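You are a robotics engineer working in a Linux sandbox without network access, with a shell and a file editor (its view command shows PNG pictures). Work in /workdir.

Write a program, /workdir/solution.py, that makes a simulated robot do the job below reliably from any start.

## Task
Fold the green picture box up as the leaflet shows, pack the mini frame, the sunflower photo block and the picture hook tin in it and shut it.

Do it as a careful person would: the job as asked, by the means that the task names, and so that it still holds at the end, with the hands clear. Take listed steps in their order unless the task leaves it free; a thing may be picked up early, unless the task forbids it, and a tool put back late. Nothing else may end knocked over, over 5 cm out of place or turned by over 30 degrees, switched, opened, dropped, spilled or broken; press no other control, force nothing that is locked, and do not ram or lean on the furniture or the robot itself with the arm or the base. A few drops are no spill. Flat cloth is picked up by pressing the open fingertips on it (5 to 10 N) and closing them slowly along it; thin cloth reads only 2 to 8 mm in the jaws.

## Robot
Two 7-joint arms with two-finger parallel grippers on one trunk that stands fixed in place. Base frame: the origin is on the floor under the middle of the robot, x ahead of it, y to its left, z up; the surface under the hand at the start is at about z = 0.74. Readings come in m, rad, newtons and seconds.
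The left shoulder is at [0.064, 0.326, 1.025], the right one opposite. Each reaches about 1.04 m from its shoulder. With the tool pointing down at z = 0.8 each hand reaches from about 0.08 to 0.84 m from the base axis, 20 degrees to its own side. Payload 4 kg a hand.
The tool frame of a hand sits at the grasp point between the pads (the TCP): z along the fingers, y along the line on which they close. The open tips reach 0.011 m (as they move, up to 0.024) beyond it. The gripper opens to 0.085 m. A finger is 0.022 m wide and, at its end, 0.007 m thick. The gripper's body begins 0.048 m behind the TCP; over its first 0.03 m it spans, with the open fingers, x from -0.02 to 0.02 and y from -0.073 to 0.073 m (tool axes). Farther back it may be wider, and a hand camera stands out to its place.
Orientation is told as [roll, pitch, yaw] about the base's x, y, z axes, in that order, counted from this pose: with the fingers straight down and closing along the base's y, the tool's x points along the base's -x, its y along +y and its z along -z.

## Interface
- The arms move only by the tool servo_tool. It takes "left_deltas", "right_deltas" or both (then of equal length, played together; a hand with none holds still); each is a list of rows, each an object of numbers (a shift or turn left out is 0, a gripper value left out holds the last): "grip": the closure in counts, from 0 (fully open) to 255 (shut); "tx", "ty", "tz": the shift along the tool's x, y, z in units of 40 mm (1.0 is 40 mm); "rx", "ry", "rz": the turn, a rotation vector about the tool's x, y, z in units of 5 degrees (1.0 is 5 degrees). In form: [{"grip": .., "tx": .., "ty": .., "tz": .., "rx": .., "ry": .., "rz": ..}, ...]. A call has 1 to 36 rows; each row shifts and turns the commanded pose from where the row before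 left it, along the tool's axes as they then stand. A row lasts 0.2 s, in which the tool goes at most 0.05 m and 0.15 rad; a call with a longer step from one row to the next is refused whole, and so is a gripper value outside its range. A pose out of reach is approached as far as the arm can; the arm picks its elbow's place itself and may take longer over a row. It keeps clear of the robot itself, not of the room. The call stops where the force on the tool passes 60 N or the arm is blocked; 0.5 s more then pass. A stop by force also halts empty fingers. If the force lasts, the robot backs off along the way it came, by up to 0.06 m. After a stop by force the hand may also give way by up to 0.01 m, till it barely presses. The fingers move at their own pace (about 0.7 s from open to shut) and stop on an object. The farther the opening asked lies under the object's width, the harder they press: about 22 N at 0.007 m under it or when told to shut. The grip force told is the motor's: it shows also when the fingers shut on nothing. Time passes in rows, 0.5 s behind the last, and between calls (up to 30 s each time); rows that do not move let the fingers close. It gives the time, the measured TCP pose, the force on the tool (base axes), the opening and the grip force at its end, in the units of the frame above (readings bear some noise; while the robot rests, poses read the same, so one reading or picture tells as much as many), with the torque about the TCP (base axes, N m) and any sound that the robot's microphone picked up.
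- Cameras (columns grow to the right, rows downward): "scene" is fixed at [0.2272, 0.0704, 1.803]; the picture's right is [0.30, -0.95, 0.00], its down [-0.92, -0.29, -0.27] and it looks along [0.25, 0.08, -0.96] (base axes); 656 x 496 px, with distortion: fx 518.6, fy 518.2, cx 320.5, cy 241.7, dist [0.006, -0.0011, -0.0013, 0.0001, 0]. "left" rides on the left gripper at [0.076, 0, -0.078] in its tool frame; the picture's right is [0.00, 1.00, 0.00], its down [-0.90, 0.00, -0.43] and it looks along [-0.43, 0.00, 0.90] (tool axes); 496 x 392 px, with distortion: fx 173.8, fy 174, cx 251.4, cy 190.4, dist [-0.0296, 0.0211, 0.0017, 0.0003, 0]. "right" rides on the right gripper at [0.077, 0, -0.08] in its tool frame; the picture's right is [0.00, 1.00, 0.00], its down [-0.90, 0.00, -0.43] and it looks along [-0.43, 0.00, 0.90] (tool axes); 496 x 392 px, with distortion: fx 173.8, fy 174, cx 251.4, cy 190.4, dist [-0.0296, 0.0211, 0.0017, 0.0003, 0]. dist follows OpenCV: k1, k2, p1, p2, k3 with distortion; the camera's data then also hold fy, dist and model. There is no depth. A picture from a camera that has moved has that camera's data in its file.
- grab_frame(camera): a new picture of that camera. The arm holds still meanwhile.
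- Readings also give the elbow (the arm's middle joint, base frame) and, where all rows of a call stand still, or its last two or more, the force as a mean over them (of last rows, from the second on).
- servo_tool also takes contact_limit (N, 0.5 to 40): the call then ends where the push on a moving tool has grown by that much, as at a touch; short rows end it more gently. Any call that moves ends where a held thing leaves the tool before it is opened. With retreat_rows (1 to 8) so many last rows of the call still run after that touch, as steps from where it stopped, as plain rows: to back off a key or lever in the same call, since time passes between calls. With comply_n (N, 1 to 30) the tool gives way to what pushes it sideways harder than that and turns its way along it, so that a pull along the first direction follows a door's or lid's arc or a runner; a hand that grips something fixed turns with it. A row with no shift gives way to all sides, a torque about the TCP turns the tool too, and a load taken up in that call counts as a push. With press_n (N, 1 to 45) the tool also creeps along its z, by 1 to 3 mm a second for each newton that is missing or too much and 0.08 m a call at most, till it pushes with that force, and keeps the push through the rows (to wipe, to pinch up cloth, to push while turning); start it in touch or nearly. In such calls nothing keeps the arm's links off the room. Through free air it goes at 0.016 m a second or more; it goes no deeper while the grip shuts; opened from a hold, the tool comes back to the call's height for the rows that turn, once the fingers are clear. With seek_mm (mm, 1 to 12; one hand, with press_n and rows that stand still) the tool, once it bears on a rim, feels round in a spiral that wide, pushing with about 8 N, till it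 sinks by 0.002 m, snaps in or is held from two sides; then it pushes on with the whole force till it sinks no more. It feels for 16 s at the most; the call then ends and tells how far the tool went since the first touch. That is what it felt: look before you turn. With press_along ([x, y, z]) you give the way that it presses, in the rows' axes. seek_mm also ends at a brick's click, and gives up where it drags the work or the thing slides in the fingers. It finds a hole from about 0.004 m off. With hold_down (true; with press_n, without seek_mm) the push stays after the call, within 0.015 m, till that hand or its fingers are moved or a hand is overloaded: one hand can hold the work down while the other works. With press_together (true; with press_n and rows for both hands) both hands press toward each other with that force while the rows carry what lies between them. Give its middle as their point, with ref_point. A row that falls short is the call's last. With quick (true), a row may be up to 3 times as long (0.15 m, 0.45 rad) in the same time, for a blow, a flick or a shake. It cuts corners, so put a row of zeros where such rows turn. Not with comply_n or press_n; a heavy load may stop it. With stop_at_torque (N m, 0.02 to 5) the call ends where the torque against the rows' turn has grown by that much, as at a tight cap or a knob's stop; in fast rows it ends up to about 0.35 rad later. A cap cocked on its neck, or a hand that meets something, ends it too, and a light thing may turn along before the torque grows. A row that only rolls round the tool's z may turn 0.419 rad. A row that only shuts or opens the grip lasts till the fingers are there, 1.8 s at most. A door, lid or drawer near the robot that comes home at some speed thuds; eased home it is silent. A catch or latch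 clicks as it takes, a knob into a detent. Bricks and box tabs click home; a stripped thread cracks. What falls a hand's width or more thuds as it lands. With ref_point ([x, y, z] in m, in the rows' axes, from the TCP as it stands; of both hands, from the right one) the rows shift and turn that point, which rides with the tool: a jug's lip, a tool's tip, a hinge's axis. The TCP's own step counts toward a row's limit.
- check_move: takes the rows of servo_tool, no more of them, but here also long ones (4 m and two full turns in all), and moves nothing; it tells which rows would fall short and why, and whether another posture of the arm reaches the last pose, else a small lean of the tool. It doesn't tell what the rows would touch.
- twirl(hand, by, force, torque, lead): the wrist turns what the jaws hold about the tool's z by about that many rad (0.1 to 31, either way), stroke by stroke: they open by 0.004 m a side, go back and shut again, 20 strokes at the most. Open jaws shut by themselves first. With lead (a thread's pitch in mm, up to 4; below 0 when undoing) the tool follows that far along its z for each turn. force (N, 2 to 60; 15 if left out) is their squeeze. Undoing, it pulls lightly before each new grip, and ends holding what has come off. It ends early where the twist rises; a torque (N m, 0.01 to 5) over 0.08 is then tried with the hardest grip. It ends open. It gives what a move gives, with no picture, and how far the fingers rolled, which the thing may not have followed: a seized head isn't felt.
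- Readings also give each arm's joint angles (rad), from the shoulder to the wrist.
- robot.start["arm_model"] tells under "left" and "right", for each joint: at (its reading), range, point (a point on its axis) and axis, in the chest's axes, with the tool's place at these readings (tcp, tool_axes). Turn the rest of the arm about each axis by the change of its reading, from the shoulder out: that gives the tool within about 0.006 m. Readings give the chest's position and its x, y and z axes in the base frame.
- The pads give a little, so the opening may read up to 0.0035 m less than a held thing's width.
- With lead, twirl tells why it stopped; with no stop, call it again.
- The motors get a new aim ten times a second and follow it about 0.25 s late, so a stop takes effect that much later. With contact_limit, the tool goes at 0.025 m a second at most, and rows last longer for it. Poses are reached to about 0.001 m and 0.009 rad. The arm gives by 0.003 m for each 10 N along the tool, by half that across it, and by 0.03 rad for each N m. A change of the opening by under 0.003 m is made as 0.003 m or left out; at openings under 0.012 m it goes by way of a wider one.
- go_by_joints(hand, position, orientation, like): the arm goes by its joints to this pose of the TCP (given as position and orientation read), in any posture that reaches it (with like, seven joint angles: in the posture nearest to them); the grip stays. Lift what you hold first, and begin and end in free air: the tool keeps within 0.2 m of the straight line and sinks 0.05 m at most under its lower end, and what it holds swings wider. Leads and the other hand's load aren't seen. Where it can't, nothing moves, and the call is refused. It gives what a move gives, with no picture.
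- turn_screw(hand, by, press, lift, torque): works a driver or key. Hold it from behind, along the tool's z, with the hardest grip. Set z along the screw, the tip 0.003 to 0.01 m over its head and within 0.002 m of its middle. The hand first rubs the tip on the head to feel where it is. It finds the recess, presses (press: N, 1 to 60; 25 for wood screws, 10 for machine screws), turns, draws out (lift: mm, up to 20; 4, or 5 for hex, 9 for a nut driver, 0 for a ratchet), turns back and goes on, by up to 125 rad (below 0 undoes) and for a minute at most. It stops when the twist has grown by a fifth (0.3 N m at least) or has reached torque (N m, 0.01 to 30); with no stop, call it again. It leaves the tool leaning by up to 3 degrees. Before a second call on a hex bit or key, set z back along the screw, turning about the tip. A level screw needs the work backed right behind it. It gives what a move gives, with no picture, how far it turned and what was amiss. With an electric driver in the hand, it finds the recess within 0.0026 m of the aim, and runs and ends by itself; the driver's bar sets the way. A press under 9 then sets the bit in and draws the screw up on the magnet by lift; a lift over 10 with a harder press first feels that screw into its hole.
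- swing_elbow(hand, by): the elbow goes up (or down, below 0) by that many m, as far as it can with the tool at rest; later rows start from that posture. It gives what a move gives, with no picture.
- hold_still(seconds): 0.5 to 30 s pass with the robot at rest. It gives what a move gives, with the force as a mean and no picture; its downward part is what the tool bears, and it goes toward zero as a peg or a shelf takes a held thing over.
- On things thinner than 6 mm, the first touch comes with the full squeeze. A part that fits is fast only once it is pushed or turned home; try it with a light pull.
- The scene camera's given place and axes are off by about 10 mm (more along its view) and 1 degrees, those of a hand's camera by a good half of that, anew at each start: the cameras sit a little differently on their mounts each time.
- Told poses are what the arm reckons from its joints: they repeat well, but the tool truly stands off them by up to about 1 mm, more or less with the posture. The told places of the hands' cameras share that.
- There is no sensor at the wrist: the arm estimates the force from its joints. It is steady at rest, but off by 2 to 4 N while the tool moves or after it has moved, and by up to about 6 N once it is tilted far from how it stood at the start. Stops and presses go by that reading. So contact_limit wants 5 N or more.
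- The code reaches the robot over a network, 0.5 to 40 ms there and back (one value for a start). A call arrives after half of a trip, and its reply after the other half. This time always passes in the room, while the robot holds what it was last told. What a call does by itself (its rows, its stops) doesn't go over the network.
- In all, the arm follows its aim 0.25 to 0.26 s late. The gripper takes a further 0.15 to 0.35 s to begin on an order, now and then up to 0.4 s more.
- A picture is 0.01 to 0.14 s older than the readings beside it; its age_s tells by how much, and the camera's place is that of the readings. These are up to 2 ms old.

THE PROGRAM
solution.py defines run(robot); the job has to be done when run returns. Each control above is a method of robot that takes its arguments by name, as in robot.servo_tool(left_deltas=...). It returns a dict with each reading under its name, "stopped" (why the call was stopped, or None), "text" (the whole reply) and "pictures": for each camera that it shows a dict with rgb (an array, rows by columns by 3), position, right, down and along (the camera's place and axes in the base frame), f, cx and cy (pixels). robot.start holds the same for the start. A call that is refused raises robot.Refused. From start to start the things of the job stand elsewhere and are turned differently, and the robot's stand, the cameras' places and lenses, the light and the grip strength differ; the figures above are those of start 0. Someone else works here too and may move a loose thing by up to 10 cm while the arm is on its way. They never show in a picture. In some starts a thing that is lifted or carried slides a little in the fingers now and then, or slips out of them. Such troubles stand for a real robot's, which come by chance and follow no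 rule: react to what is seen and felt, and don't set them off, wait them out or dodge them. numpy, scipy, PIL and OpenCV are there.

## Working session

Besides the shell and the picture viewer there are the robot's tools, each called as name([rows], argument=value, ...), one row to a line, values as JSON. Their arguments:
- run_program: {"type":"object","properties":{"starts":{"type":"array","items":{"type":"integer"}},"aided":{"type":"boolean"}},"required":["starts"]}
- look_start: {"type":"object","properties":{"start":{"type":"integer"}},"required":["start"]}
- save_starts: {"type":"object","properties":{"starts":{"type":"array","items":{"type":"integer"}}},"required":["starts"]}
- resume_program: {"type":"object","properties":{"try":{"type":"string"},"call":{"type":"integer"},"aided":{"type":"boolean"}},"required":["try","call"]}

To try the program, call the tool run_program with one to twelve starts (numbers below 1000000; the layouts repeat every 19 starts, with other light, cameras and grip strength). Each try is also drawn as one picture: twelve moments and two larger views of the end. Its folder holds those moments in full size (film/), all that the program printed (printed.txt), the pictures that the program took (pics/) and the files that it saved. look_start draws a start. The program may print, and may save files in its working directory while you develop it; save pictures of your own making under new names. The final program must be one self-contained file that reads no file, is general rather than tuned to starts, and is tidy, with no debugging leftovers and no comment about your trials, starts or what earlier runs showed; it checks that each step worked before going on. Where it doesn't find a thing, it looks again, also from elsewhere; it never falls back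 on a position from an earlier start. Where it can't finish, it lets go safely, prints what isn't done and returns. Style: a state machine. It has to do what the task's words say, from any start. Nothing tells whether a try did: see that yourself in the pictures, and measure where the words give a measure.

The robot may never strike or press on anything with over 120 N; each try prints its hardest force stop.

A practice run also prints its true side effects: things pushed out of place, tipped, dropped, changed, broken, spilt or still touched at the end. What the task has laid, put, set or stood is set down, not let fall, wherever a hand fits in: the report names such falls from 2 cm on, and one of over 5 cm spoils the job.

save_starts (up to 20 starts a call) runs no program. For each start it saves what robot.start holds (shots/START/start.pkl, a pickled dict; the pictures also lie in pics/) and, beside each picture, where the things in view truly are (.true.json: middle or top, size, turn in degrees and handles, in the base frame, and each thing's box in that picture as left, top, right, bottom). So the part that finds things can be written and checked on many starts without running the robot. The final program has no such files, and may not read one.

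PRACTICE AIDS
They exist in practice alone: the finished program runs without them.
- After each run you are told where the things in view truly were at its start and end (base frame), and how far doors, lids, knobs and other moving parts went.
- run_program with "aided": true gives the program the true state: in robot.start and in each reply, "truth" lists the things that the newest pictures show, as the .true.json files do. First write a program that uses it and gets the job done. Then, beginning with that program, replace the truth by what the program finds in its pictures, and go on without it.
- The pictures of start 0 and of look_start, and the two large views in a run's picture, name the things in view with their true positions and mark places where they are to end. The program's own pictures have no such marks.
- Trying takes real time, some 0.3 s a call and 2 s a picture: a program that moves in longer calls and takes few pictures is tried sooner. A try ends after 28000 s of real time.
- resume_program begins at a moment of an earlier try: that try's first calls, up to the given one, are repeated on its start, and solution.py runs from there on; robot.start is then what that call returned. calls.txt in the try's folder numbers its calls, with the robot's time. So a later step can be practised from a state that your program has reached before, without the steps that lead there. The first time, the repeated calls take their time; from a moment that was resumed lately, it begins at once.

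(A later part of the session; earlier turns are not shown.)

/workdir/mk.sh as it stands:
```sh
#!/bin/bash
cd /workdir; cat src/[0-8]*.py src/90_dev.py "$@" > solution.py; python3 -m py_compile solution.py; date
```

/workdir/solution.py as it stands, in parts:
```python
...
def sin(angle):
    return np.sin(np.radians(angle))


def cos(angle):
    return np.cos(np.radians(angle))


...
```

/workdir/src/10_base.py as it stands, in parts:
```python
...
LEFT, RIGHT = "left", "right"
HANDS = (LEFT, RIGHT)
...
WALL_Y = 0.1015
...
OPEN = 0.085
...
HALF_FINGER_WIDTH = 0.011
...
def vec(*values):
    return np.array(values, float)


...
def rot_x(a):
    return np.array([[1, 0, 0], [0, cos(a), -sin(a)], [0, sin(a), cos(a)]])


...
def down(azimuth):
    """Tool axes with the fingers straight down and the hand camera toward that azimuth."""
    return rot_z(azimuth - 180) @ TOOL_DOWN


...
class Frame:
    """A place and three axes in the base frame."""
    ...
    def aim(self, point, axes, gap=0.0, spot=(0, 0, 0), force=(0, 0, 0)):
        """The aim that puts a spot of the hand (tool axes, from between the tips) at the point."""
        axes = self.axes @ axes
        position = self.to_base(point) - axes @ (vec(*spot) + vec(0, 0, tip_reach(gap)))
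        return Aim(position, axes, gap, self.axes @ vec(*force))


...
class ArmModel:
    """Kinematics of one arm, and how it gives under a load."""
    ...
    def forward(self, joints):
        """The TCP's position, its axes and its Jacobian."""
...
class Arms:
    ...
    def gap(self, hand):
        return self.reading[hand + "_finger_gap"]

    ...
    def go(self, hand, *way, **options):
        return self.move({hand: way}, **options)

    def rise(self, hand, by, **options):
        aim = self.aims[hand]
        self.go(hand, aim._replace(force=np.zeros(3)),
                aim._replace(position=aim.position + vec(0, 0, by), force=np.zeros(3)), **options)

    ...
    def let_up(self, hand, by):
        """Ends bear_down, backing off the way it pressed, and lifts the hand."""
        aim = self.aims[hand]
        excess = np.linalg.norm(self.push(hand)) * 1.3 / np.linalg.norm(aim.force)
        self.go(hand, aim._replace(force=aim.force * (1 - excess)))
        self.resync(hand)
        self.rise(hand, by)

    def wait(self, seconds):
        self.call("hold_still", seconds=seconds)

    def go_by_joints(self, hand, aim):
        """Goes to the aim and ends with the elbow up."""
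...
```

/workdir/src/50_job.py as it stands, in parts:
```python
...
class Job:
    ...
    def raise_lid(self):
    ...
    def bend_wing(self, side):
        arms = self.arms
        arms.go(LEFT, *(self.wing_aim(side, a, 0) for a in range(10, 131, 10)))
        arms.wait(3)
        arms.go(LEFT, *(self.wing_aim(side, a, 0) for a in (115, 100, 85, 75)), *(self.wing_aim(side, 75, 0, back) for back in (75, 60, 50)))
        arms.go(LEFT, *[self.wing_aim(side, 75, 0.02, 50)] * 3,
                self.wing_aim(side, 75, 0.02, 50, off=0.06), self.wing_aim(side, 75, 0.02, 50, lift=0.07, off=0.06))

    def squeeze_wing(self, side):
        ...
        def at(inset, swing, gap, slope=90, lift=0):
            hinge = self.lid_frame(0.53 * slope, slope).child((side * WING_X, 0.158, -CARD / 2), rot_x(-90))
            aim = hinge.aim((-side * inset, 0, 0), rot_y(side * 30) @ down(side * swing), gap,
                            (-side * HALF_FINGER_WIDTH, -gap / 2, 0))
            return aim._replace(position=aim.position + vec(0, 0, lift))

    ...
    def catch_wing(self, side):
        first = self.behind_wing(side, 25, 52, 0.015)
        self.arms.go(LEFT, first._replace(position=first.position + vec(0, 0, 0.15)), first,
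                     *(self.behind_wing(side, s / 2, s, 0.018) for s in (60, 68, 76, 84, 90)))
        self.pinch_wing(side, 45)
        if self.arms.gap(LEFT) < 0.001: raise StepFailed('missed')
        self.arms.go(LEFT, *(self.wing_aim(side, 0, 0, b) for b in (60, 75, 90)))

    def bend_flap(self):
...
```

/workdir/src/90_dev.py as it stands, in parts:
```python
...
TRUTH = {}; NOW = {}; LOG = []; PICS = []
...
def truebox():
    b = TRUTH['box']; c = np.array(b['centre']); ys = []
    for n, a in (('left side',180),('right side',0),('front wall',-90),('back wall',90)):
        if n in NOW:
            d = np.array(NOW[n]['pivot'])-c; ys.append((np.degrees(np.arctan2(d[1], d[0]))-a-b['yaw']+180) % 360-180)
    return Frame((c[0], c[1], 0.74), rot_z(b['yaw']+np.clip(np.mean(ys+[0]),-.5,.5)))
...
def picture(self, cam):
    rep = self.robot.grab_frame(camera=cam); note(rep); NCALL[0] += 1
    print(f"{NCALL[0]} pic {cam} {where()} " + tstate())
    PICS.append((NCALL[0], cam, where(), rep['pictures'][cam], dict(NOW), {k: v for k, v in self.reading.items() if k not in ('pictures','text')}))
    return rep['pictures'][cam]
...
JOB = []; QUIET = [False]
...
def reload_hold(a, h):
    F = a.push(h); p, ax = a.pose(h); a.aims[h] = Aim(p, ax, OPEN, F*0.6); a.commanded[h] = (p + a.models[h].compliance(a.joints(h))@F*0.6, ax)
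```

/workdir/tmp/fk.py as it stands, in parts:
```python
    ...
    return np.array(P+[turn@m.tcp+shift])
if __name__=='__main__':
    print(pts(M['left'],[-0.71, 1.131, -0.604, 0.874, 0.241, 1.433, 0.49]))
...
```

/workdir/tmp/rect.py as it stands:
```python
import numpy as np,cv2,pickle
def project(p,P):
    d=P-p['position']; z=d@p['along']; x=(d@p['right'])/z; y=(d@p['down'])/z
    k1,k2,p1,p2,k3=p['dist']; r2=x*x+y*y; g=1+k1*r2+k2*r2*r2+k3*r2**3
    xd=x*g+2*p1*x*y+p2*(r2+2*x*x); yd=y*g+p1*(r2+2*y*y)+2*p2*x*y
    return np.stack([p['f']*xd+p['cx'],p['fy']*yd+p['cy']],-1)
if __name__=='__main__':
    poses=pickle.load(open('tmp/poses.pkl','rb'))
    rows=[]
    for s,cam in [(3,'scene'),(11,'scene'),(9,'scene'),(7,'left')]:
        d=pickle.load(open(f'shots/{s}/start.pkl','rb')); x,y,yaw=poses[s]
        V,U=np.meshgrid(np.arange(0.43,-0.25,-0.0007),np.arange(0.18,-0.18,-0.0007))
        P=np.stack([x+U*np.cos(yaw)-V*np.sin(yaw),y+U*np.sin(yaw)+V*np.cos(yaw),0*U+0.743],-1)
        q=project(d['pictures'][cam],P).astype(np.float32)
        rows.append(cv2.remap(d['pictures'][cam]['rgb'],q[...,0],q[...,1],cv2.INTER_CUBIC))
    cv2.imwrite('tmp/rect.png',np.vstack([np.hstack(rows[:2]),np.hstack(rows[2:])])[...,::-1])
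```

```bash
cd /workdir && sed -i "/NOW\['lid'\]/d" src/50_job.py && cat >> src/50_job.py <<'E'

    def shut_lid(self):
        arms, box = self.arms, self.box

        def closer(y, z, lean):
            return box.aim((0, WALL_Y + y, z), rot_x(-lean) @ down(0), OPEN, (0, -OPEN / 2, 0))

        def stop(y, z, lean=20):
            return box.aim((0, y - WALL_Y, z), rot_x(lean) @ down(-90), OPEN, (-HALF_FINGER_WIDTH, 0, 0))

        arms.go(RIGHT, stop(-0.02, 0.09), stop(-0.02, 0.03), stop(-0.0025, 0.03))
        arms.go(LEFT, closer(0.28, 0.3, 20), closer(0.26, 0.12, 50), closer(0.12, 0.03, 65), closer(0.06, 0.02, 65))
        for y, z in ((0.03, 0.025), (0.015, 0.032), (0.006, 0.035), (0.001, 0.035)):
            arms.go(LEFT, closer(y, z, 65), step=0.008)
        arms.picture(LEFT)
        for lean in (60, 55, 50, 45, 40, 35):
            arms.go(LEFT, closer(0.001, 0.035 - (65 - lean) / 15000, lean), turn=2.5)
        arms.picture(LEFT)
        arms.go(RIGHT, stop(-0.04, 0.03), stop(-0.04, 0.045, 12), stop(-0.012, 0.062, 12))
        arms.go(RIGHT, stop(0.016, 0.062, 12), step=0.005)
        for lean in (30, 25, 21):
            arms.go(LEFT, closer(0.001, 0.035 - (65 - lean) / 15000, lean), turn=2.5)
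        arms.go(RIGHT, stop(-0.012, 0.062, 12), stop(-0.012, 0.03), stop(-0.0025, 0.03))
        for lean in (18, 16, 14):
            arms.go(LEFT, closer(0.001, 0.035 - (65 - lean) / 15000, lean), turn=2.5)
        arms.picture(LEFT)
        arms.wait(6)
        arms.go(LEFT, closer(0.01, 0.04, 14), closer(0.01, 0.15, 14))
        arms.go(RIGHT, stop(-0.03, 0.03), stop(-0.03, 0.15))
        arms.wait(10)
E
cat > dev/x.py <<'E'
def pack_aided(j):
    a = j.arms; table = Frame((0, 0, 0.74), np.eye(3))
    QUIET[0] = True
    for name, place in (('mini frame', (-0.04, 0.04)), ('sunflower photo block', (0.036, 0.04)), ('picture hook tin', (0, -0.028))):
      for attempt in range(3):
        a.go(RIGHT, table.aim((0.42, -0.1, 0.2), down(-20), OPEN)); a.picture('right'); j.box = box = truebox()
        t = TRUTH[name]; x, y, _ = t['centre']; w = t['size'][0]
        az = (t['yaw'] + 90 + 135) % 180 - 135
        g = w + 0.02
        a.go(RIGHT, table.aim((x, y, 0.1), down(az), g), table.aim((x, y, 0.009), down(az), g))
        a.go(RIGHT, *[a.aims[RIGHT]._replace(gap=w - 0.008)] * 3)
        def at(z, gap=w - 0.008): return box.aim((*place, z), down(-90), g)._replace(gap=gap)
        a.rise(RIGHT, 0.07)
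        a.go(RIGHT, at(0.08), at(0.02), at(0.0125))
        ok = a.gap(RIGHT) > w - 0.004
        a.go(RIGHT, *[at(0.0125, w + 0.008)] * 3, at(0.1, w + 0.008))
        if ok: break
    QUIET[0] = False
    a.picture('right'); j.box = truebox()
def experiment(robot):
    j = Job(robot); JOB.append(j); a = j.arms; j.box = box = truebox()
    QUIET[0] = True
    j.raise_lid()
    QUIET[0] = False
    j.bend_wing(-1); j.squeeze_wing(-1)
    j.catch_wing(1); j.bend_wing(1); j.squeeze_wing(1)
    j.bend_flap()
    a.picture('right')
    if min(TRUTH[n]['now'] for n in ('left lid wing', 'right lid wing')) < 87: return
    reload_hold(a, RIGHT); a.let_up(RIGHT, 0.1)
    a.go(LEFT, box.aim((-0.1, 0.35, 0.33), down(0), 0.02))
    pack_aided(j)
    j.shut_lid(); a.picture('scene')
E
./mk.sh dev/x.py
```

```text
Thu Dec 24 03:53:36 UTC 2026
```

resume_program(try="030_start0", call=110, aided=true)

```text
start 0: the program ran to its end; ended at 371 s after 26 calls; force stops 0; side effects: picture box is still touched; picture box right dust is still touched; picture: runs/041_start0/film.png
truly, at the start (base frame, m): green picture box middle [0.552, 0.218, 0.741], turned -10.0 degrees; mini frame middle [0.479, -0.131, 0.748], turned -62.0 degrees; green picture box inside top [0.553, 0.22, 0.743], turned -10.0 degrees; sunflower photo block middle [0.664, -0.159, 0.748], turned -14.0 degrees; picture hook tin middle [0.409, -0.04, 0.748], turned -66.0 degrees; green picture box left side middle [0.431, 0.24, 0.741], turned to 0.0 degrees (shut 90.0, open 0.0); green picture box left back ear middle [0.454, 0.366, 0.741], turned to 0.0 degrees (shut 90.0, open 0.0); green picture box back wall middle [0.575, 0.344, 0.741], turned to -0.0 degrees (shut 90.0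, open 0.0); green picture box left front ear middle [0.408, 0.115, 0.741], turned to -0.0 degrees (shut 90.0, open 0.0); green picture box front wall middle [0.529, 0.092, 0.741], turned to -0.0 degrees (shut 90.0, open 0.0); green picture box wall top middle [0.524, 0.062, 0.741], turned to -0.0 degrees (shut 90.0, open 0.0); green picture box right side middle [0.673, 0.196, 0.741], turned to 0.0 degrees (shut 90.0, open 0.0); green picture box left lid wing middle [0.487, 0.489, 0.741], turned to 0.0 degrees (shut 90.0, open 0.0); green picture box inner wall middle [0.518, 0.033, 0.741], turned to 0.0 degrees (shut 90.0, open 0.0); green picture box right back ear middle [0.696, 0.321, 0.741], turned to 0.0 degrees (shut 90.0, open 0.0); green picture box lid middle [0.598, 0.465, 0.741], turned to 0.0 degrees (shut 90.0, open 0.0)
truly, at the end (base frame, m): green picture box middle [0.54, 0.13, 0.741], turned -5.0 degrees; mini frame middle [0.479, -0.131, 0.748], turned -62.0 degrees; green picture box inside top [0.54, 0.132, 0.743], turned -5.0 degrees; sunflower photo block middle [0.664, -0.159, 0.748], turned -14.0 degrees; picture hook tin middle [0.397, -0.093, 0.748], turned -65.0 degrees; green picture box right lid wing middle [0.655, 0.212, 0.893], turned to 43.0 degrees (shut 90.0, open 0.0); green picture box inner wall middle [0.531, 0.036, 0.77], turned to 99.4 degrees (shut 90.0, open 0.0); green picture box front wall middle [0.53, 0.029, 0.768], turned to 89.6 degrees (shut 90.0, open 0.0); green picture box wall top middle [0.53, 0.032, 0.795], turned to 79.7 degrees (shut 90.0, open 0.0); green picture box left side middle [0.443, 0.14, 0.768], turned to 88.7 degrees (shut 90.0, open 0.0); green picture box left front ear middle [0.463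, 0.039, 0.769], turned to 89.6 degrees (shut 90.0, open 0.0); green picture box right side middle [0.637, 0.121, 0.768], turned to 88.7 degrees (shut 90.0, open 0.0); green picture box back wall middle [0.55, 0.237, 0.768], turned to 78.9 degrees (shut 90.0, open 0.0); green picture box left back ear middle [0.481, 0.229, 0.769], turned to 101.0 degrees (shut 90.0, open 0.0); green picture box lid flap middle [0.549, 0.23, 1.008], turned to 0.0 degrees (shut 90.0, open 0.0); green picture box right back ear middle [0.617, 0.222, 0.769], turned to 88.7 degrees (shut 90.0, open 0.0)
truly, parts that move: green picture box left side turns from 90 (shut) to 0 (open) degrees: 0 at the start, 0 to 88.7 on the way, 88.7 at the end; green picture box left back ear turns from 90 (shut) to 0 (open) degrees: 0 at the start, 0 to 101.1 on the way, 101 at the end; green picture box back wall turns from 90 (shut) to 0 (open) degrees: -0 at the start, -0 to 78.9 on the way, 78.9 at the end; green picture box left front ear turns from 90 (shut) to 0 (open) degrees: -0 at the start, -0 to 89.6 on the way, 89.6 at the end; green picture box front wall turns from 90 (shut) to 0 (open) degrees: -0 at the start, -0 to 89.6 on the way, 89.6 at the end; green picture box wall top turns from 90 (shut) to 0 (open) degrees: -0 at the start, -0 to 79.7 on the way, 79.7 at the end; green picture box right side turns from 90 (shut) to 0 (open) degrees: 0 at the start, 0 to 88.7 on the way, 88.7 at the end; green picture box left lid wing turns from 90 (shut) to 0 (open) degrees: 0 at the start, -0.2 to 153.1 on the way, 91.1 at the end
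9 323s bend_wing:469 box=0.540,0.131,0.741,-5,0 bw=72 lid=24 Lw=130 |l -74.2,78.6,203.2 F11,-1,2 g4.3
10 326s wait:297 
11 330s bend_wing:471 bw=43 lid=49 Lw=75 |l -99.5,105.6,190.9 F-2,4,0 g3.1
12 333s bend_wing:472 RB=87 bw=31 lid=34 Lw=74 |l -107.8,77.1,311.1 F-0,-1,-0 g19.9
13 339s squeeze_wing:484  |l -109.1,219.4,149.3 F2,-0,-0 g70.6
14 340s squeeze_wing:485 bw=44 lid=46 |l -109.2,126.4,181.7 F1,0,-0 g70.6
15 pic right squeeze_wing:486 
16 342s squeeze_wing:487 bw=47 lid=44 Lw=83 |l -96.3,129.0,188.8 F3,0,-1 g37.4
17 344s squeeze_wing:488 bw=52 lid=37 Lw=112 |l -90.0,124.2,192.1 F6,1,-1 g31.6
18 345s squeeze_wing:489 bw=49 lid=40 Lw=133 |l -79.5,127.3,191.3 F7,1,-1 g26.5
19 346s squeeze_wing:490 bw=48 lid=41 Lw=153 |l -70.5,131.5,191.3 F3,0,-2 g18.3
20 pic right squeeze_wing:491 
21 355s wait:297 
22 360s squeeze_wing:493 bw=32 Lw=91 |l -141.5,188.7,310.4 F2,0,-2 g69.8
23 364s catch_wing:498 box=0.540,0.130,0.741,-5,0 bw=44 |l 120.6,100.3,198.7 F1,-1,-1 g85.0
24 367s pinch_wing:465  |l 123.1,141.1,185.2 F2,0,-1 g2.7
25 368s catch_wing:502 RB=89 bw=78 |l 122.9,105.7,200.1 F3,-2,3 g3.5
26 371s bend_wing:469 bw=79 Rw=43 |l 114.2,82.9,200.3 F5,-2,6 g3.9
   >> left hand out of reach, approached as far as the arm can: row 10 (row 10: joint 1 at its end (1 is at the shoulder); short by 0.003 m and 0.087 rad) [3.049, -1.175, 1.669, 0.721, 1.272, 1.923, 0.227] 
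FAILED the left hand does not reach
```

```bash
cd /workdir && python3 - <<'E'
import pickle,numpy as np
L=pickle.load(open('runs/041_start0/log.pkl','rb'))
for n,r,c,a in L: print(n,r['left_joint angles'],r['left_elbow'])
d=pickle.load(open('shots/0/start.pkl','rb')); print(d['arm_model']['left'])
E
```

```text
1 [-0.609, 0.735, -0.435, 1.972, 0.461, 0.555, -0.035] [0.2862, 0.4951, 1.3389]
2 [-0.557, 0.747, -0.384, 1.997, 0.482, 0.499, -0.082] [0.298, 0.4851, 1.3349]
3 [-0.752, 0.62, -0.62, 1.913, 0.302, 0.773, 0.075] [0.2323, 0.5, 1.37]
4 [-0.791, 0.522, -0.74, 1.868, 0.141, 0.932, 0.105] [0.2, 0.4809, 1.3919]
5 [-0.295, 0.396, -0.654, 1.901, 0.298, 0.942, -0.407] [0.2101, 0.3831, 1.415]
6 [-0.548, 0.227, -0.738, 2.173, 0.319, 0.564, -0.318] [0.1342, 0.383, 1.436]
7 [-0.574, 0.185, -0.773, 2.135, 0.253, 0.632, -0.269] [0.118, 0.3761, 1.4389]
8 [-0.456, 0.147, -0.805, 2.07, 0.262, 0.742, -0.412] [0.1079, 0.3619, 1.4419]
9 [0.541, 0.977, 0.045, 0.923, 0.351, 2.025, -2.662] [0.3622, 0.155, 1.26]
10 [0.541, 0.977, 0.045, 0.922, 0.353, 2.025, -2.662] [0.3622, 0.155, 1.26]
11 [0.49, 0.415, -0.19, 1.826, 0.637, 1.18, -2.218] [0.211, 0.2561, 1.4098]
12 [0.55, 0.3, -0.209, 1.569, 0.559, 1.52, -2.066] [0.168, 0.27, 1.4269]
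13 [1.543, -0.993, 1.744, 2.264, 0.546, 0.424, 0.773] [0.063, 0.679, 1.2601]
14 [2.241, -0.082, 2.051, 2.407, 0.562, 0.209, 0.269] [0.0891, 0.343, 1.4449]
16 [2.133, -0.059, 1.969, 2.365, 0.34, 0.246, 0.159] [0.082, 0.338, 1.4448]
17 [2.295, -0.061, 2.114, 2.334, 0.335, 0.274, -0.375] [0.085, 0.3349, 1.4449]
18 [2.347, -0.105, 2.161, 2.304, 0.429, 0.291, -0.454] [0.0979, 0.347, 1.444]
19 [2.375, -0.127, 2.194, 2.286, 0.478, 0.29, -0.489] [0.1058, 0.353, 1.443]
21 [2.375, -0.127, 2.194, 2.286, 0.48, 0.29, -0.489] [0.1058, 0.353, 1.443]
22 [1.124, -0.586, 1.18, 2.129, 0.009, 0.778, 0.073] [-0.03, 0.5401, 1.379]
23 [2.929, -0.958, 2.215, 0.932, 0.665, 1.499, -0.393] [0.397, 0.3871, 1.271]
24 [2.894, -0.96, 2.224, 0.923, 0.705, 1.522, -0.344] [0.3951, 0.3981, 1.2701]
25 [2.978, -0.955, 2.225, 0.869, 0.717, 1.574, -0.391] [0.3989, 0.37, 1.272]
26 [3.049, -1.175, 1.669, 0.721, 1.272, 1.923, 0.227] [0.445, 0.3539, 1.1931]
{'at': [2.39424, -0.82292, 1.43623, 1.61024, 0.81612, 1.64183, 2.19702], 'range': [[-3.05433, 3.05433], [-2.19911, 2.19911], [-3.05433, 3.05433], [0.03491, 2.53073], [-3.05433, 3.05433], [-2.04204, 2.04204], [-3.05433, 3.05433]], 'point': [[0.06, 0.33, -0.1284], [0.0637, 0.3261, 0.0], [0.1811, 0.4262, 0.1431], [0.2905, 0.5287, 0.2908], [0.4087, 0.358, 0.3103], [0.4705, 0.2724, 0.3179], [0.4704, 0.2722, 0.1504]], 'axis': [[0.0, 0.0, -1.0], [0.6797, -0.7335, 0.0], [0.5377, 0.4983, 0.6801], [0.5856, 0.3596, -0.7265], [0.5849, -0.808, 0.0715], [0.81, 0.5864, 0.0002], [0.0005, -0.0003, -1.0]], 'slides': [False, False, False, False, False, False, False], 'tcp': [0.4705, 0.2722, 0.0084], 'tool_axes': [[-1.0, -0.0004, -0.0005], [-0.0004, 1.0, -0.0003], [0.0005, -0.0003, -1.0]]}
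```

```bash
cd /workdir && cat > tmp/ik.py <<'E'
import pickle,numpy as np,sys
exec(open('src/10_base.py').read())
np.set_printoptions(precision=2,suppress=True,linewidth=200)
d=pickle.load(open('shots/0/start.pkl','rb'))
M={h:ArmModel(d['arm_model'][h],np.array(d['chest position'])) for h in HANDS}
for run in sys.argv[1:]:
  L=pickle.load(open(f'runs/{run}_start0/log.pkl','rb'))
  for (n0,r0,c0,a0),(n,r,c,a) in zip(L,L[1:]):
    for h in HANDS:
        if h+'_deltas' not in a or r['stopped']: continue
        m=M[h]; q=np.array(r0[h+'_joint angles']); q0=q.copy(); p,R,_=m.forward(q)
        for row in a[h+'_deltas']:
            p=p+R@vec(row['tx'],row['ty'],row['tz'])*.04; R=R@Rotation.from_rotvec(vec(row['rx'],row['ry'],row['rz'])*5,degrees=True).as_matrix()
            for _ in range(6):
                t,A,J=m.forward(q); e=np.r_[p-t,Rotation.from_matrix(R@A.T).as_rotvec()]
                q=q+J.T@np.linalg.solve(J@J.T+1e-5*np.eye(6),e)
        t=np.array(r[h+'_joint angles'])
        if np.abs(t-q0).max()>0.25 or np.abs(t-q).max()>.04: print(run,n,h[0],len(a[h+'_deltas']),t,t-q)
E
python3 tmp/ik.py 041 037
```

```text
041 3 l 8 [-0.75  0.62 -0.62  1.91  0.3   0.77  0.07] [-0.02  0.01 -0.02 -0.    0.01  0.   -0.01]
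041 5 l 4 [-0.29  0.4  -0.65  1.9   0.3   0.94 -0.41] [ 0.   -0.01  0.01  0.01 -0.01 -0.01  0.02]
041 6 l 11 [-0.55  0.23 -0.74  2.17  0.32  0.56 -0.32] [-0.05  0.02 -0.07 -0.01  0.03  0.01 -0.04]
041 9 l 26 [ 0.54  0.98  0.04  0.92  0.35  2.02 -2.66] [ 0.08 -0.03  0.2   0.01 -0.12 -0.04  0.08]
041 11 l 14 [ 0.49  0.41 -0.19  1.83  0.64  1.18 -2.22] [-0.02 -0.   -0.01 -0.01 -0.02 -0.    0.04]
041 12 l 8 [ 0.55  0.3  -0.21  1.57  0.56  1.52 -2.07] [ 0.02 -0.    0.02  0.01  0.   -0.01 -0.  ]
041 13 l 27 [ 1.54 -0.99  1.74  2.26  0.55  0.42  0.77] [-0.05 -0.15 -0.18  0.    0.56  0.05 -0.58]
041 14 l 5 [ 2.24 -0.08  2.05  2.41  0.56  0.21  0.27] [ 0.01  0.01  0.01  0.   -0.   -0.    0.  ]
041 17 l 5 [ 2.29 -0.06  2.11  2.33  0.34  0.27 -0.38] [-0.01 -0.   -0.02 -0.    0.02  0.01 -0.03]
041 22 l 16 [ 1.12 -0.59  1.18  2.13  0.01  0.78  0.07] [ 0.08 -0.09 -0.02 -0.01  0.16 -0.01 -0.17]
041 23 l 18 [ 2.93 -0.96  2.21  0.93  0.67  1.5  -0.39] [-0.02 -0.02 -0.1   0.01  0.08  0.02 -0.04]
041 26 l 26 [ 3.05 -1.18  1.67  0.72  1.27  1.92  0.23] [-0.21 -0.36 -0.59 -0.95 -0.22  0.39 -0.65]
037 3 l 8 [-0.01  0.42  0.74  1.26 -0.28  1.56  0.8 ] [-0. -0. -0.  0. -0. -0. -0.]
037 4 r 12 [ 0.4   0.33 -0.22  1.62  0.07  1.2  -0.64] [-0. -0.  0.  0. -0. -0.  0.]
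037 6 r 8 [ 0.29  0.78 -0.21  1.78  0.25  0.62 -0.17] [ 0.    0.01  0.   -0.01 -0.01  0.01  0.01]
037 11 r 21 [ 0.94  1.15  0.28  0.81 -0.27  1.2  -2.38] [ 0.01  0.    0.01 -0.01 -0.    0.01  0.  ]
037 13 r 14 [ 0.4   1.04  0.29  1.1  -0.3   1.03 -1.9 ] [ 0.   -0.    0.01  0.01 -0.01 -0.    0.01]
037 18 r 14 [ 0.82  1.36  0.42  0.35 -0.42  1.46 -2.34] [ 0.02  0.    0.11  0.01 -0.11  0.    0.02]
037 19 r 6 [ 0.76  1.36  0.45  0.04 -0.46  1.74 -2.41] [ 0.   -0.01  0.02  0.02 -0.02 -0.01  0.  ]
037 20 r 20 [ 0.6   0.68 -0.01  1.98  0.    0.48 -0.17] [-0.05  0.   -0.08 -0.01  0.11  0.01 -0.11]
037 23 r 4 [ 0.6   0.5  -0.01  1.91  0.01  0.73 -0.17] [-0.  0. -0.  0.  0. -0. -0.]
037 26 r 13 [ 0.93  1.1   0.48  1.   -0.48  1.14 -2.14] [-0.01 -0.   -0.02 -0.    0.01 -0.   -0.  ]
037 29 r 23 [ 0.79  1.18  0.34  0.04 -0.33  1.93 -1.3 ] [114.19  83.01  24.8   -9.15   4.31 -47.    33.13]
```

```bash
cd /workdir && sed -i 's/rot_y(side \* 30) @ down(side \* swing)/rot_y(-30 if side < 0 else 17) @ down(side * swing)/' src/50_job.py && python3 - <<'E'
s=open('dev/x.py').read()
s=s.replace('''    QUIET[0] = True
    j.raise_lid()
    QUIET[0] = False
    j.bend_wing(-1); j.squeeze_wing(-1)
''','''    up = box.aim((-0.05, 0.25, 0.4), down(0), OPEN)
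    a.go(LEFT, up); a.go_by_joints(LEFT, up)
''')
open('dev/x.py','w').write(s)
E
./mk.sh dev/x.py; sed -n '130,134p' runs/041_start0/calls.txt
```

```text
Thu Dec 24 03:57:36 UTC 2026
130 346.2 s grab_frame
131 354.8 s hold_still
132 359.7 s servo_tool
133 364.2 s servo_tool
134 366.7 s servo_tool
```

resume_program(try="041_start0", call=132, aided=true)

```text
start 0: the program ran to its end; ended at 393 s after 9 calls; force stops 0; side effects: picture box is still touched; picture: runs/042_start0/film.png
truly, at the start (base frame, m): green picture box middle [0.552, 0.218, 0.741], turned -10.0 degrees; mini frame middle [0.479, -0.131, 0.748], turned -62.0 degrees; green picture box inside top [0.553, 0.22, 0.743], turned -10.0 degrees; sunflower photo block middle [0.664, -0.159, 0.748], turned -14.0 degrees; picture hook tin middle [0.409, -0.04, 0.748], turned -66.0 degrees; green picture box left side middle [0.431, 0.24, 0.741], turned to 0.0 degrees (shut 90.0, open 0.0); green picture box left back ear middle [0.454, 0.366, 0.741], turned to 0.0 degrees (shut 90.0, open 0.0); green picture box back wall middle [0.575, 0.344, 0.741], turned to -0.0 degrees (shut 90.0, open 0.0); green picture box left front ear middle [0.408, 0.115, 0.741], turned to -0.0 degrees (shut 90.0, open 0.0); green picture box front wall middle [0.529, 0.092, 0.741], turned to -0.0 degrees (shut 90.0, open 0.0); green picture box wall top middle [0.524, 0.062, 0.741], turned to -0.0 degrees (shut 90.0, open 0.0); green picture box right side middle [0.673, 0.196, 0.741], turned to 0.0 degrees (shut 90.0, open 0.0); green picture box left lid wing middle [0.487, 0.489, 0.741], turned to 0.0 degrees (shut 90.0, open 0.0); green picture box inner wall middle [0.518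, 0.033, 0.741], turned to 0.0 degrees (shut 90.0, open 0.0); green picture box right back ear middle [0.696, 0.321, 0.741], turned to 0.0 degrees (shut 90.0, open 0.0); green picture box lid middle [0.598, 0.465, 0.741], turned to 0.0 degrees (shut 90.0, open 0.0)
truly, at the end (base frame, m): green picture box middle [0.539, 0.13, 0.741], turned -5.0 degrees; mini frame middle [0.479, -0.131, 0.748], turned -62.0 degrees; green picture box inside top [0.539, 0.132, 0.743], turned -5.0 degrees; sunflower photo block middle [0.664, -0.159, 0.748], turned -14.0 degrees; picture hook tin middle [0.397, -0.093, 0.748], turned -65.0 degrees; green picture box inner wall middle [0.531, 0.036, 0.77], turned to 99.4 degrees (shut 90.0, open 0.0); green picture box front wall middle [0.53, 0.029, 0.768], turned to 89.6 degrees (shut 90.0, open 0.0); green picture box wall top middle [0.53, 0.032, 0.795], turned to 79.7 degrees (shut 90.0, open 0.0); green picture box left side middle [0.442, 0.139, 0.768], turned to 88.7 degrees (shut 90.0, open 0.0); green picture box left front ear middle [0.463, 0.038, 0.769], turned to 89.6 degrees (shut 90.0, open 0.0); green picture box right side middle [0.636, 0.121, 0.768], turned to 88.7 degrees (shut 90.0, open 0.0); green picture box left back ear middle [0.479, 0.229, 0.769], turned to 101.0 degrees (shut 90.0, open 0.0); green picture box right back ear middle [0.616, 0.223, 0.769], turned to 86.9 degrees (shut 90.0, open 0.0); green picture box back wall middle [0.55, 0.253, 0.757], turned to 34.5 degrees (shut 90.0, open 0.0); green picture box right lid wing middle [0.652, 0.283, 0.872], turned to 72.6 degrees (shut 90.0, open 0.0); green picture box lid flap middle [0.559, 0.352, 0.972], turned to 0.0 degrees (shut 90.0, open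 0.0)
truly, parts that move: green picture box left side turns from 90 (shut) to 0 (open) degrees: 0 at the start, 0 to 88.7 on the way, 88.7 at the end; green picture box left back ear turns from 90 (shut) to 0 (open) degrees: 0 at the start, 0 to 101.1 on the way, 101 at the end; green picture box back wall turns from 90 (shut) to 0 (open) degrees: -0 at the start, -0 to 78.9 on the way, 34.5 at the end; green picture box left front ear turns from 90 (shut) to 0 (open) degrees: -0 at the start, -0 to 89.6 on the way, 89.6 at the end; green picture box front wall turns from 90 (shut) to 0 (open) degrees: -0 at the start, -0 to 89.6 on the way, 89.6 at the end; green picture box wall top turns from 90 (shut) to 0 (open) degrees: -0 at the start, -0 to 79.7 on the way, 79.7 at the end; green picture box right side turns from 90 (shut) to 0 (open) degrees: 0 at the start, 0 to 88.7 on the way, 88.7 at the end; green picture box left lid wing turns from 90 (shut) to 0 (open) degrees: 0 at the start, -0.2 to 153.1 on the way, 91.1 at the end
1 362s experiment:628 box=0.540,0.131,0.741,-5,0 Ls=89 Rs=89 LF=90 LB=101 RB=87 fw=90 wt=80 iw=99 bw=32 lid=35 |l -49.4,250.8,399.9 F3,-1,0 g85.0
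2 369s go_by_joints:302 box=0.540,0.130,0.741,-5,0  |l -49.2,251.4,400.1 F2,1,-1 g85.0
3 372s catch_wing:498 bw=45 |l 120.8,96.9,200.7 F2,-1,-1 g85.0
4 375s pinch_wing:465 bw=46 |l 123.6,138.2,187.5 F0,-1,-2 g2.7
5 376s catch_wing:502 RB=89 bw=78 |l 123.4,102.8,201.1 F0,-4,1 g3.9
6 382s bend_wing:469 box=0.539,0.130,0.741,-5,0 bw=72 lid=25 Rw=129 |l 75.2,78.1,204.5 F-6,0,2 g4.3
7 386s wait:297 
8 389s bend_wing:471 bw=44 lid=49 Rw=75 |l 100.2,102.1,191.5 F5,1,-2 g3.1
9 393s bend_wing:472 RB=87 bw=34 Rw=73 |l 106.8,82.7,280.0 F2,-3,-1 g19.9
   >> left hand out of reach, approached as far as the arm can: row 7 (row 7: joint 6 at its end (1 is at the shoulder); short by 0.036 m and 0.0 rad) [0.442, 1.049, 0.44, 0.229, 0.002, 2.051, 1.223] 
FAILED the left hand does not reach
```

```bash
cd /workdir && cat tmp/fk.py; cat > dev/fake.py <<'E'
"""Kinematic stand-in for the robot: min-norm IK, reports limit margins and clearances."""
import sys, numpy as np
from scipy.spatial.transform import Rotation
TD = np.diag([-1.0, 1.0, -1.0])
def rod(a, t):
    K = np.array([[0,-a[2],a[1]],[a[2],0,-a[0]],[-a[1],a[0],0]]); return np.eye(3)+np.sin(t)*K+(1-np.cos(t))*K@K
class Kin:
    def __init__(s, m, chest):
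        s.zero = np.array(m['at']); s.low, s.high = np.array(m['range']).T; s.P = np.array(m['point'])+chest
        A = np.array(m['axis']); s.A = A/np.linalg.norm(A,axis=1,keepdims=True); s.tcp = np.array(m['tcp'])+chest; s.T = np.array(m['tool_axes']).T
        s.K = np.array([[[0,-a[2],a[1]],[a[2],0,-a[0]],[-a[1],a[0],0]] for a in s.A]); s.K2 = s.K@s.K
    def fk(s, q):
        t = q-s.zero; S = np.eye(3)+np.sin(t)[:,None,None]*s.K+(1-np.cos(t))[:,None,None]*s.K2
        R = np.eye(3); d = np.zeros(3); P = np.zeros((7,3)); A = np.zeros((7,3))
        for i in range(7):
            P[i] = R@s.P[i]+d; A[i] = R@s.A[i]; R = R@S[i]; d = P[i]-R@s.P[i]
        p = R@s.tcp+d; r = p-P
        J = np.vstack([A[:,1]*r[:,2]-A[:,2]*r[:,1], A[:,2]*r[:,0]-A[:,0]*r[:,2], A[:,0]*r[:,1]-A[:,1]*r[:,0], A.T])
        return p, R@s.T, J, P
    def ik(s, q, p, R, n=3):
        for _ in range(n):
            t, A, J, _ = s.fk(q); E = R@A.T; e = np.r_[p-t, (E[2,1]-E[1,2])/2, (E[0,2]-E[2,0])/2, (E[1,0]-E[0,1])/2]
            dq = J.T@np.linalg.solve(J@J.T+1e-4*np.eye(6), e); q = np.clip(q+dq/max(1,np.abs(dq).max()/.3), s.low, s.high)
        return q
    def balls(s, q):
        p, R, _, P = s.fk(q); o = []
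        for a, b, r in ((P[1],P[3],.055),(P[3],P[5],.048),(P[5],p-R[:,2]*.1,.045)): o += [np.r_[a+t*(b-a), r] for t in np.linspace(0,1,7)]
        for l, r in (((0,.05,-.06),.025),((0,-.05,-.06),.025),((0,0,-.06),.025),((.077,0,-.09),.03)): o.append(np.r_[p+R@np.array(l), r])
        return np.array(o)
class Fake:
    class Refused(Exception): pass
    def __init__(s, start, reading=None):
        s.start = dict(start); s.start.update(reading or {}); s.t = 0; s.calls = 0
        s.k = {h: Kin(start['arm_model'][h], np.array(start['chest position'])) for h in ('left','right')}
        s.q = {h: np.array(s.start[h+'_joint angles']) for h in s.k}; s.g = {h: s.start[h+'_finger_gap'] for h in s.k}
        s.c = {h: (np.array(s.start[h+'_position']), Rotation.from_euler('xyz', s.start[h+'_orientation']).as_matrix()@TD) for h in s.k}
        s.rec = []
    def where(s):
        f = sys._getframe(1); o = []
        while f:
            if type(f.f_locals.get('self')).__name__ == 'Job' and f.f_code.co_name not in ('run','<genexpr>'): o.append(f'{f.f_code.co_name}:{f.f_lineno}')
            f = f.f_back
        return '<'.join(o[:2])
    def note(s, h, w):
        k = s.k[h]; q = s.q[h]; p, R, _, P = k.fk(q)
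        err = np.linalg.norm(p-s.c[h][0])+.2*np.linalg.norm(R-s.c[h][1])
        a, b = (s.k[x].balls(s.q[x]) for x in s.k); d = (np.linalg.norm(a[:,None,:3]-b[None,:,:3],axis=2)-a[:,None,3]-b[None,:,3]).min()
        B = a if h == 'left' else b
        s.rec.append(dict(where=w, hand=h, q=q.copy(), err=err, margin=np.minimum(q-k.low, k.high-q), reach=np.linalg.norm(s.c[h][0]-.3095*s.c[h][1][:,2]-P[1]), arms=d, balls=B, p=p, R=R, g=s.g[h]))
    def reply(s):
        s.calls += 1; r = dict(s.start); r.update(stopped=None, text='', t=s.t)
        for h in s.k:
            r[h+'_position'] = s.c[h][0].tolist(); r[h+'_orientation'] = Rotation.from_matrix(s.c[h][1]@TD.T).as_euler('xyz').tolist()
            r[h+'_joint angles'] = s.q[h].tolist(); r[h+'_finger_gap'] = max(s.g[h], .003); r[h+'_force'] = [0,0,1e-3]
        return r
    def servo_tool(s, **a):
        w = s.where(); hs = [h for h in s.k if h+'_deltas' in a]; n = len(a[hs[0]+'_deltas']); s.t += .2*n+.6
        for i in range(n):
            for h in hs:
                r = a[h+'_deltas'][i]; p, R = s.c[h]; sh = np.array([r['tx'],r['ty'],r['tz']])*.04; tu = np.radians(5)*np.array([r['rx'],r['ry'],r['rz']])
                if np.linalg.norm(sh) > .05 or np.linalg.norm(tu) > .15: raise s.Refused('long row '+w)
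                s.c[h] = p+R@sh, R@Rotation.from_rotvec(tu).as_matrix(); s.g[h] = .085*(1-r['grip']/255)
                s.q[h] = s.k[h].ik(s.k[h].ik(s.q[h], p+R@sh/2, R@Rotation.from_rotvec(tu/2).as_matrix(), 1), *s.c[h], 2); s.note(h, w)
        return s.reply()
    def go_by_joints(s, hand, position, orientation, like):
        s.c[hand] = np.array(position), Rotation.from_euler('xyz', orientation).as_matrix()@TD; s.t += 5
        s.q[hand] = s.k[hand].ik(np.array(like), *s.c[hand], 10); s.note(hand, s.where()); return s.reply()
    def hold_still(s, seconds): s.t += seconds; return s.reply()
    def grab_frame(s, camera): return s.reply()
    def report(s, limit=.12):
        seen = {}
        for r in s.rec: seen.setdefault((r['where'], r['hand']), []).append(r)
        out = []
        for (w, h), rs in seen.items():
            m = np.min([r['margin'] for r in rs], 0); e = max(r['err'] for r in rs); d = min(r['arms'] for r in rs); re_ = [r['reach'] for r in rs]
            o = ''
            if e > .006: o += f' err{e:.3f}'
            o += ''.join(f' j{i+1}:{m[i]:.2f}' for i in range(7) if m[i] < limit)
            if max(re_) > .72 or min(re_) < .27: o += f' reach{min(re_):.3f}-{max(re_):.3f}'
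            if d < .03: o += f' arms{d:.3f}'
            q = np.array([r['q'] for r in rs])
            if np.abs(q[:,0]).max() > 1.6 or np.abs(q[:,2]).max() > 1.5: o += f' drift{np.round(q[-1],1).tolist()}'
            if o: out.append(f'{w} {h[0]}{o}')
        return out
E
cat > dev/dry.py <<'E'
# dry.py RUN N : plays solution.py's experiment on the fake robot from log entry N of that run
import sys,pickle,io,contextlib; sys.path.insert(0,'dev')
from fake import *
import glob
d=glob.glob(f'runs/{sys.argv[1]}_*')[0]; st=pickle.load(open(f"shots/{int(d.split('start')[1])%19}/start.pkl",'rb'))
L=pickle.load(open(d+'/log.pkl','rb')); r=dict([e for e in L if e[0]<=int(sys.argv[2])][-1][1])
T={t['name']:t for e in L if e[0]<=int(sys.argv[2]) for t in e[1].get('truth',[])}
import json
for f in glob.glob('shots/0/pics/*.true.json'):
    for t in json.load(open(f)): T.setdefault(t['name'],t)
r['truth']=list(T.values())
G={'__name__':'s'}; exec(compile(open('solution.py').read(),'solution.py','exec'),G); G['dump']=lambda:0
f=Fake(st,r)
o=io.StringIO()
with contextlib.redirect_stdout(o): G['run'](f)
print('\n'.join(l for l in o.getvalue().split('\n') if 'FAIL' in l)); print('\n'.join(f.report())); print(f.calls,'calls',f.t,'s')
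E
python3 dev/dry.py 041 22
```

```text
import sys,pickle,numpy as np
sys.path.insert(0,'/workdir')
from solution import *
st=pickle.load(open('/workdir/shots/0/start.pkl','rb'))
M={h:ArmModel(st['arm_model'][h],np.array(st['chest position'])) for h in HANDS}
def pts(m,j):
    turn, shift = np.eye(3), np.zeros(3); P=[]
    steps = Rotation.from_rotvec(m.joint_axes * (np.array(j) - m.zero)[:, None]).as_matrix()
    for axis, point, step in zip(m.joint_axes, m.points, steps):
        P.append(turn @ point + shift); shift = shift + turn @ (point - step @ point); turn = turn @ step
    return np.array(P+[turn@m.tcp+shift])
if __name__=='__main__':
    print(pts(M['left'],[-0.71, 1.131, -0.604, 0.874, 0.241, 1.433, 0.49]))
    L=pickle.load(open('runs/026_start0/log.pkl','rb'))
    for n,r,c,a in L: print(n,r['left_joint angles'],r['left_elbow'],r['left_orientation'],r['right_joint angles'],r['right_force'])
    print(M['left'].low,M['left'].high)Traceback (most recent call last):
  File "/workdir/dev/dry.py", line 10, in <module>
    for t in json.load(open(f)): T.setdefault(t['name'],t)
                                              ~^^^^^^^^
TypeError: string indices must be integers, not 'str'
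```

```bash
cd /workdir && sed -i "s/json.load(open(f)):/json.load(open(f))['things']:/" dev/dry.py && sed -i 's/^    if min(TRUTH\[n\].*$/    if type(robot).__name__ != "Fake" and TRUTH["right lid wing"]["now"] < 87: return/' dev/x.py && ./mk.sh dev/x.py && time python3 dev/dry.py 041 22
```

```text
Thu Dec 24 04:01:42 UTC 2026

 l drift[-0.0, 0.3, 0.5, 1.3, -0.2, 1.5, 0.6]
bend_wing:469 l arms0.013
bend_wing:471 l arms0.015
bend_wing:472 l err0.113 j4:0.00 j6:0.00 reach0.689-0.748
squeeze_wing:484 l err0.521 j4:0.00 j6:0.00 reach0.756-0.828
squeeze_wing:485 l err0.125 j4:0.00 j6:0.00 reach0.736-0.749
squeeze_wing:487 l err0.044 j4:0.08 j6:0.00 reach0.728-0.733
squeeze_wing:488 l j6:0.02 reach0.723-0.727
squeeze_wing:493 l err0.451 j4:0.00 j6:0.00 reach0.711-0.816
bend_flap:511 l err0.302 j4:0.00 j6:0.00 reach0.566-0.774
bend_flap:512 l arms0.026
 r reach0.414-0.733
121 calls 246.99999999999994 s
real	0m2.317s
user	0m2.247s
sys	0m0.130s
```

```bash
cd /workdir && cat tmp/top2.py && python3 tmp/top2.py && ls -la tmp/*.png | head -20
```

```text
import numpy as np,cv2,pickle,sys
sys.path.insert(0,'tmp')
from rect import project
poses=pickle.load(open('tmp/poses.pkl','rb'))
rows=[]
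res=0.0036
for s in range(19):
    d=pickle.load(open(f'shots/{s}/start.pkl','rb'))
    Y,X=np.meshgrid(np.arange(1.0,-0.44,-res)[:400],np.arange(1.1,0.2,-res)[:250])
    P=np.stack([X,Y,0*X+0.74],-1)
    q=project(d['pictures']['scene'],P).astype(np.float32)
    im=cv2.remap(d['pictures']['scene']['rgb'],q[...,0],q[...,1],cv2.INTER_LINEAR).copy()
    for y in (0,0.7,0.8): c=int((1.0-y)/res); im[::4,c]=(255,0,0)
    for x in (0.5,): c=int((1.1-x)/res); im[c,::4]=(255,0,0)
    cv2.putText(im,str(s),(3,20),0,0.7,(255,255,0),2)
    rows.append(im)
rows.append(0*im)
cv2.imwrite('tmp/a.png',np.vstack([np.hstack(rows[i:i+4]) for i in range(0,20,4)])[...,::-1])
-rw-r--r-- 1 agent agent 2728457 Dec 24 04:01 tmp/a.png
-rw-r--r-- 1 agent agent 1076879 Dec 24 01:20 tmp/leaf.png
-rw-r--r-- 1 agent agent 1655395 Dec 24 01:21 tmp/rect.png
-rw-r--r-- 1 agent agent 2816115 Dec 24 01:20 tmp/sc0.png
-rw-r--r-- 1 agent agent 2882105 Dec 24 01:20 tmp/sc12.png
-rw-r--r-- 1 agent agent  542205 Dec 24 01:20 tmp/sc18.png
-rw-r--r-- 1 agent agent 2900528 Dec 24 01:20 tmp/sc6.png
```

View /workdir/tmp/a.png

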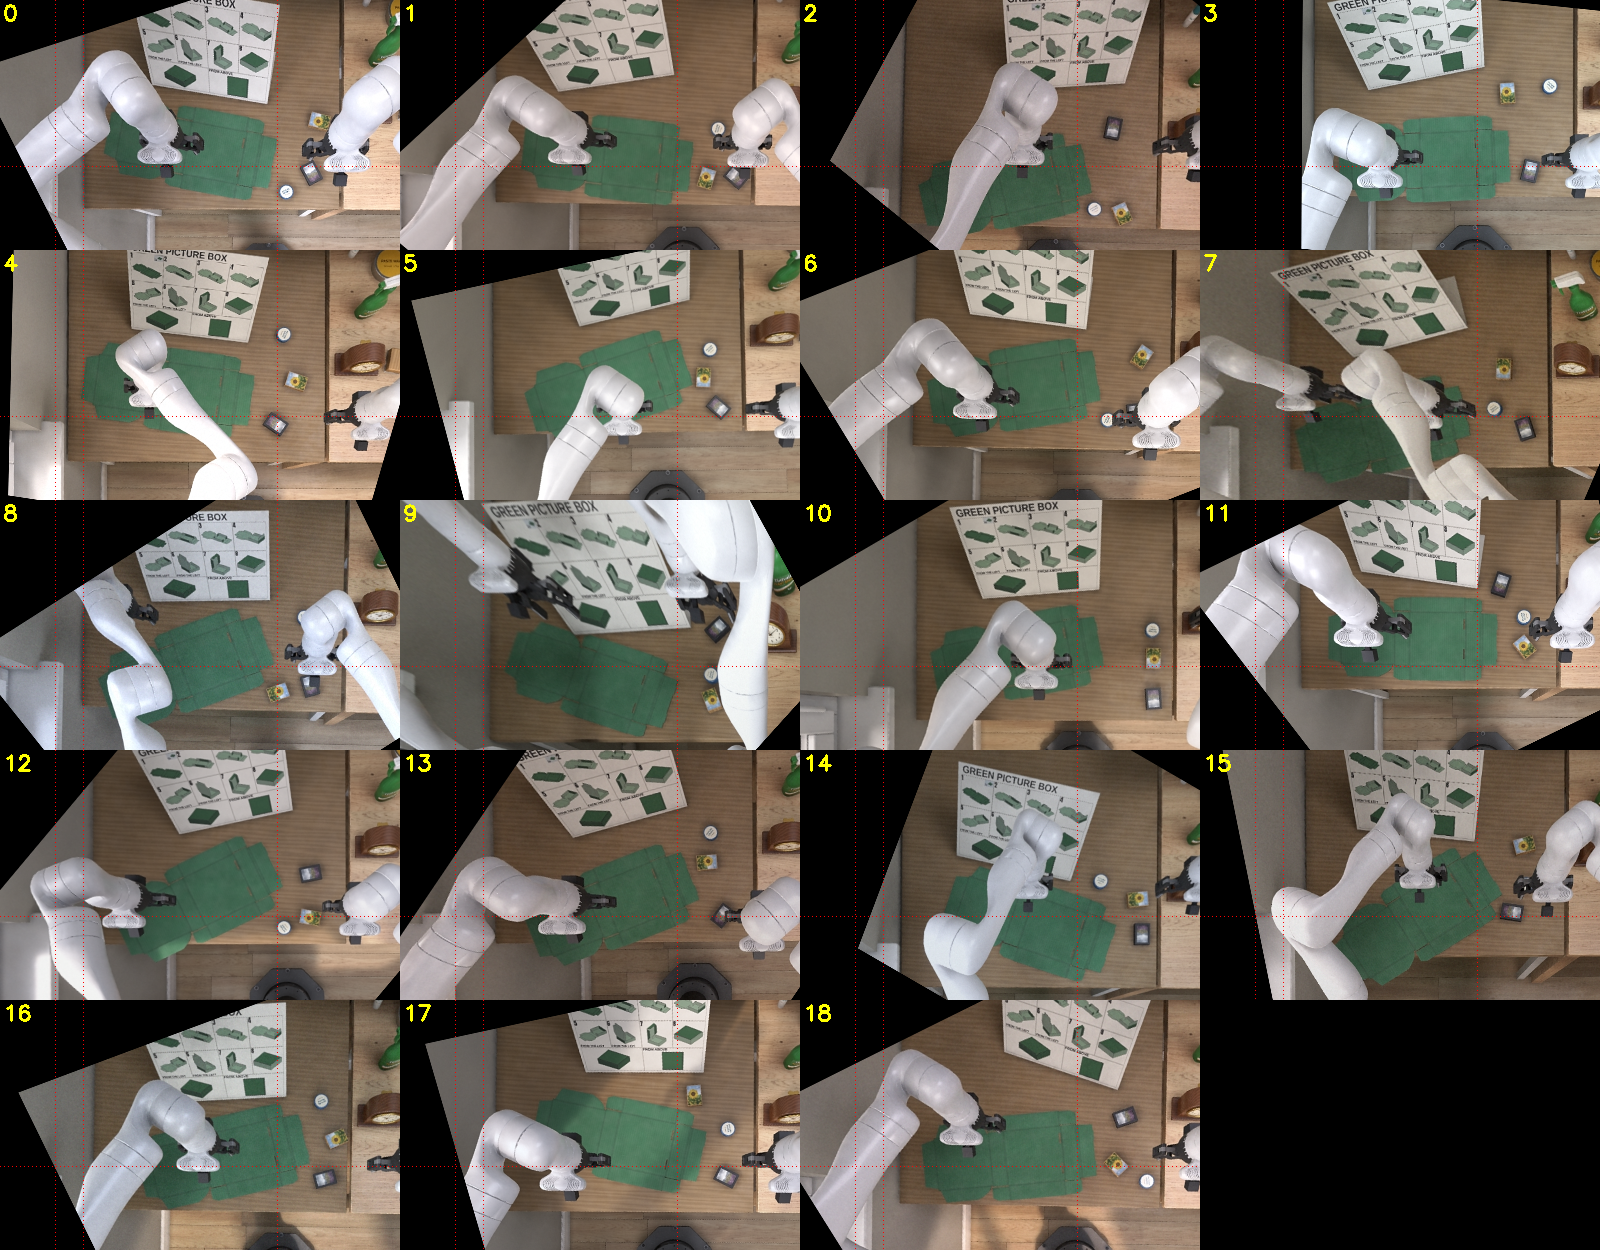

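```bash
cd /workdir && python3 - <<'E'
import json,glob,pickle,numpy as np
poses=pickle.load(open('tmp/poses.pkl','rb'))
for s in range(19):
    seen={}
    for f in glob.glob(f'shots/{s}/pics/*.true.json'):
        for t in json.load(open(f))['things']: seen[t['name']]=t
    d=pickle.load(open(f'shots/{s}/start.pkl','rb'))
    l=seen.get('green picture box leaflet')
    print(s,np.round(poses[s][:2],3),round(np.degrees(poses[s][2])), l and (l['centre'],l['size'],l['yaw'],l.get('tilt')), np.round(d['chest position'],3), np.round(d['pictures']['scene']['position'],2))
E
```

```text
0 [0.552 0.218] -10 None [0.    0.    1.025] [0.23 0.07 1.8 ]
1 [0.508 0.149] -6 None [ 0.    -0.     1.025] [ 0.34 -0.1   1.82]
2 [0.461 0.18 ] 14 None [-0.     0.     1.025] [0.3  0.21 1.81]
3 [0.533 0.106] 3 None [-0.    -0.     1.025] [0.4  0.05 1.84]
4 [0.597 0.294] -8 None [0.    0.    1.025] [0.23 0.34 2.15]
5 [0.647 0.175] 17 None [-0.     0.     1.025] [0.46 0.13 1.83]
6 [0.626 0.141] 10 None [ 0.    -0.     1.025] [0.29 0.   1.79]
7 [0.503 0.269] 13 None [-0.    -0.     1.025] [ 0.11 -0.77  2.26]
8 [0.521 0.24 ] 21 ([0.829, 0.242, 0.873], [0.42, 0.193, 0.265], -88.0, 0) [-0.     0.     1.025] [0.17 0.01 2.12]
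9 [0.442 0.236] -18 ([0.736, 0.175, 0.873], [0.42, 0.193, 0.265], -86.0, 0) [0.    0.    1.025] [-0.17 -0.57  1.76]
10 [0.545 0.139] 11 None [ 0.    -0.     1.025] [0.32 0.01 1.84]
11 [0.576 0.144] -1 None [0.    0.    1.025] [ 0.27 -0.04  1.7 ]
12 [0.598 0.225] 26 None [0.    0.    1.025] [ 0.45 -0.05  1.79]
13 [0.561 0.14 ] 21 None [0.    0.    1.025] [ 0.46 -0.17  1.79]
14 [0.455 0.093] -18 None [-0.     0.     1.025] [0.09 0.3  2.06]
15 [0.53  0.164] 32 None [-0.     0.     1.025] [0.03 0.11 2.08]
16 [0.564 0.129] 14 None [-0.    -0.     1.025] [0.34 0.01 1.78]
17 [0.591 0.112] -12 None [0.    0.    1.025] [0.41 0.   1.79]
18 [0.528 0.163] 6 None [0.    0.    1.025] [0.36 0.03 1.79]
```

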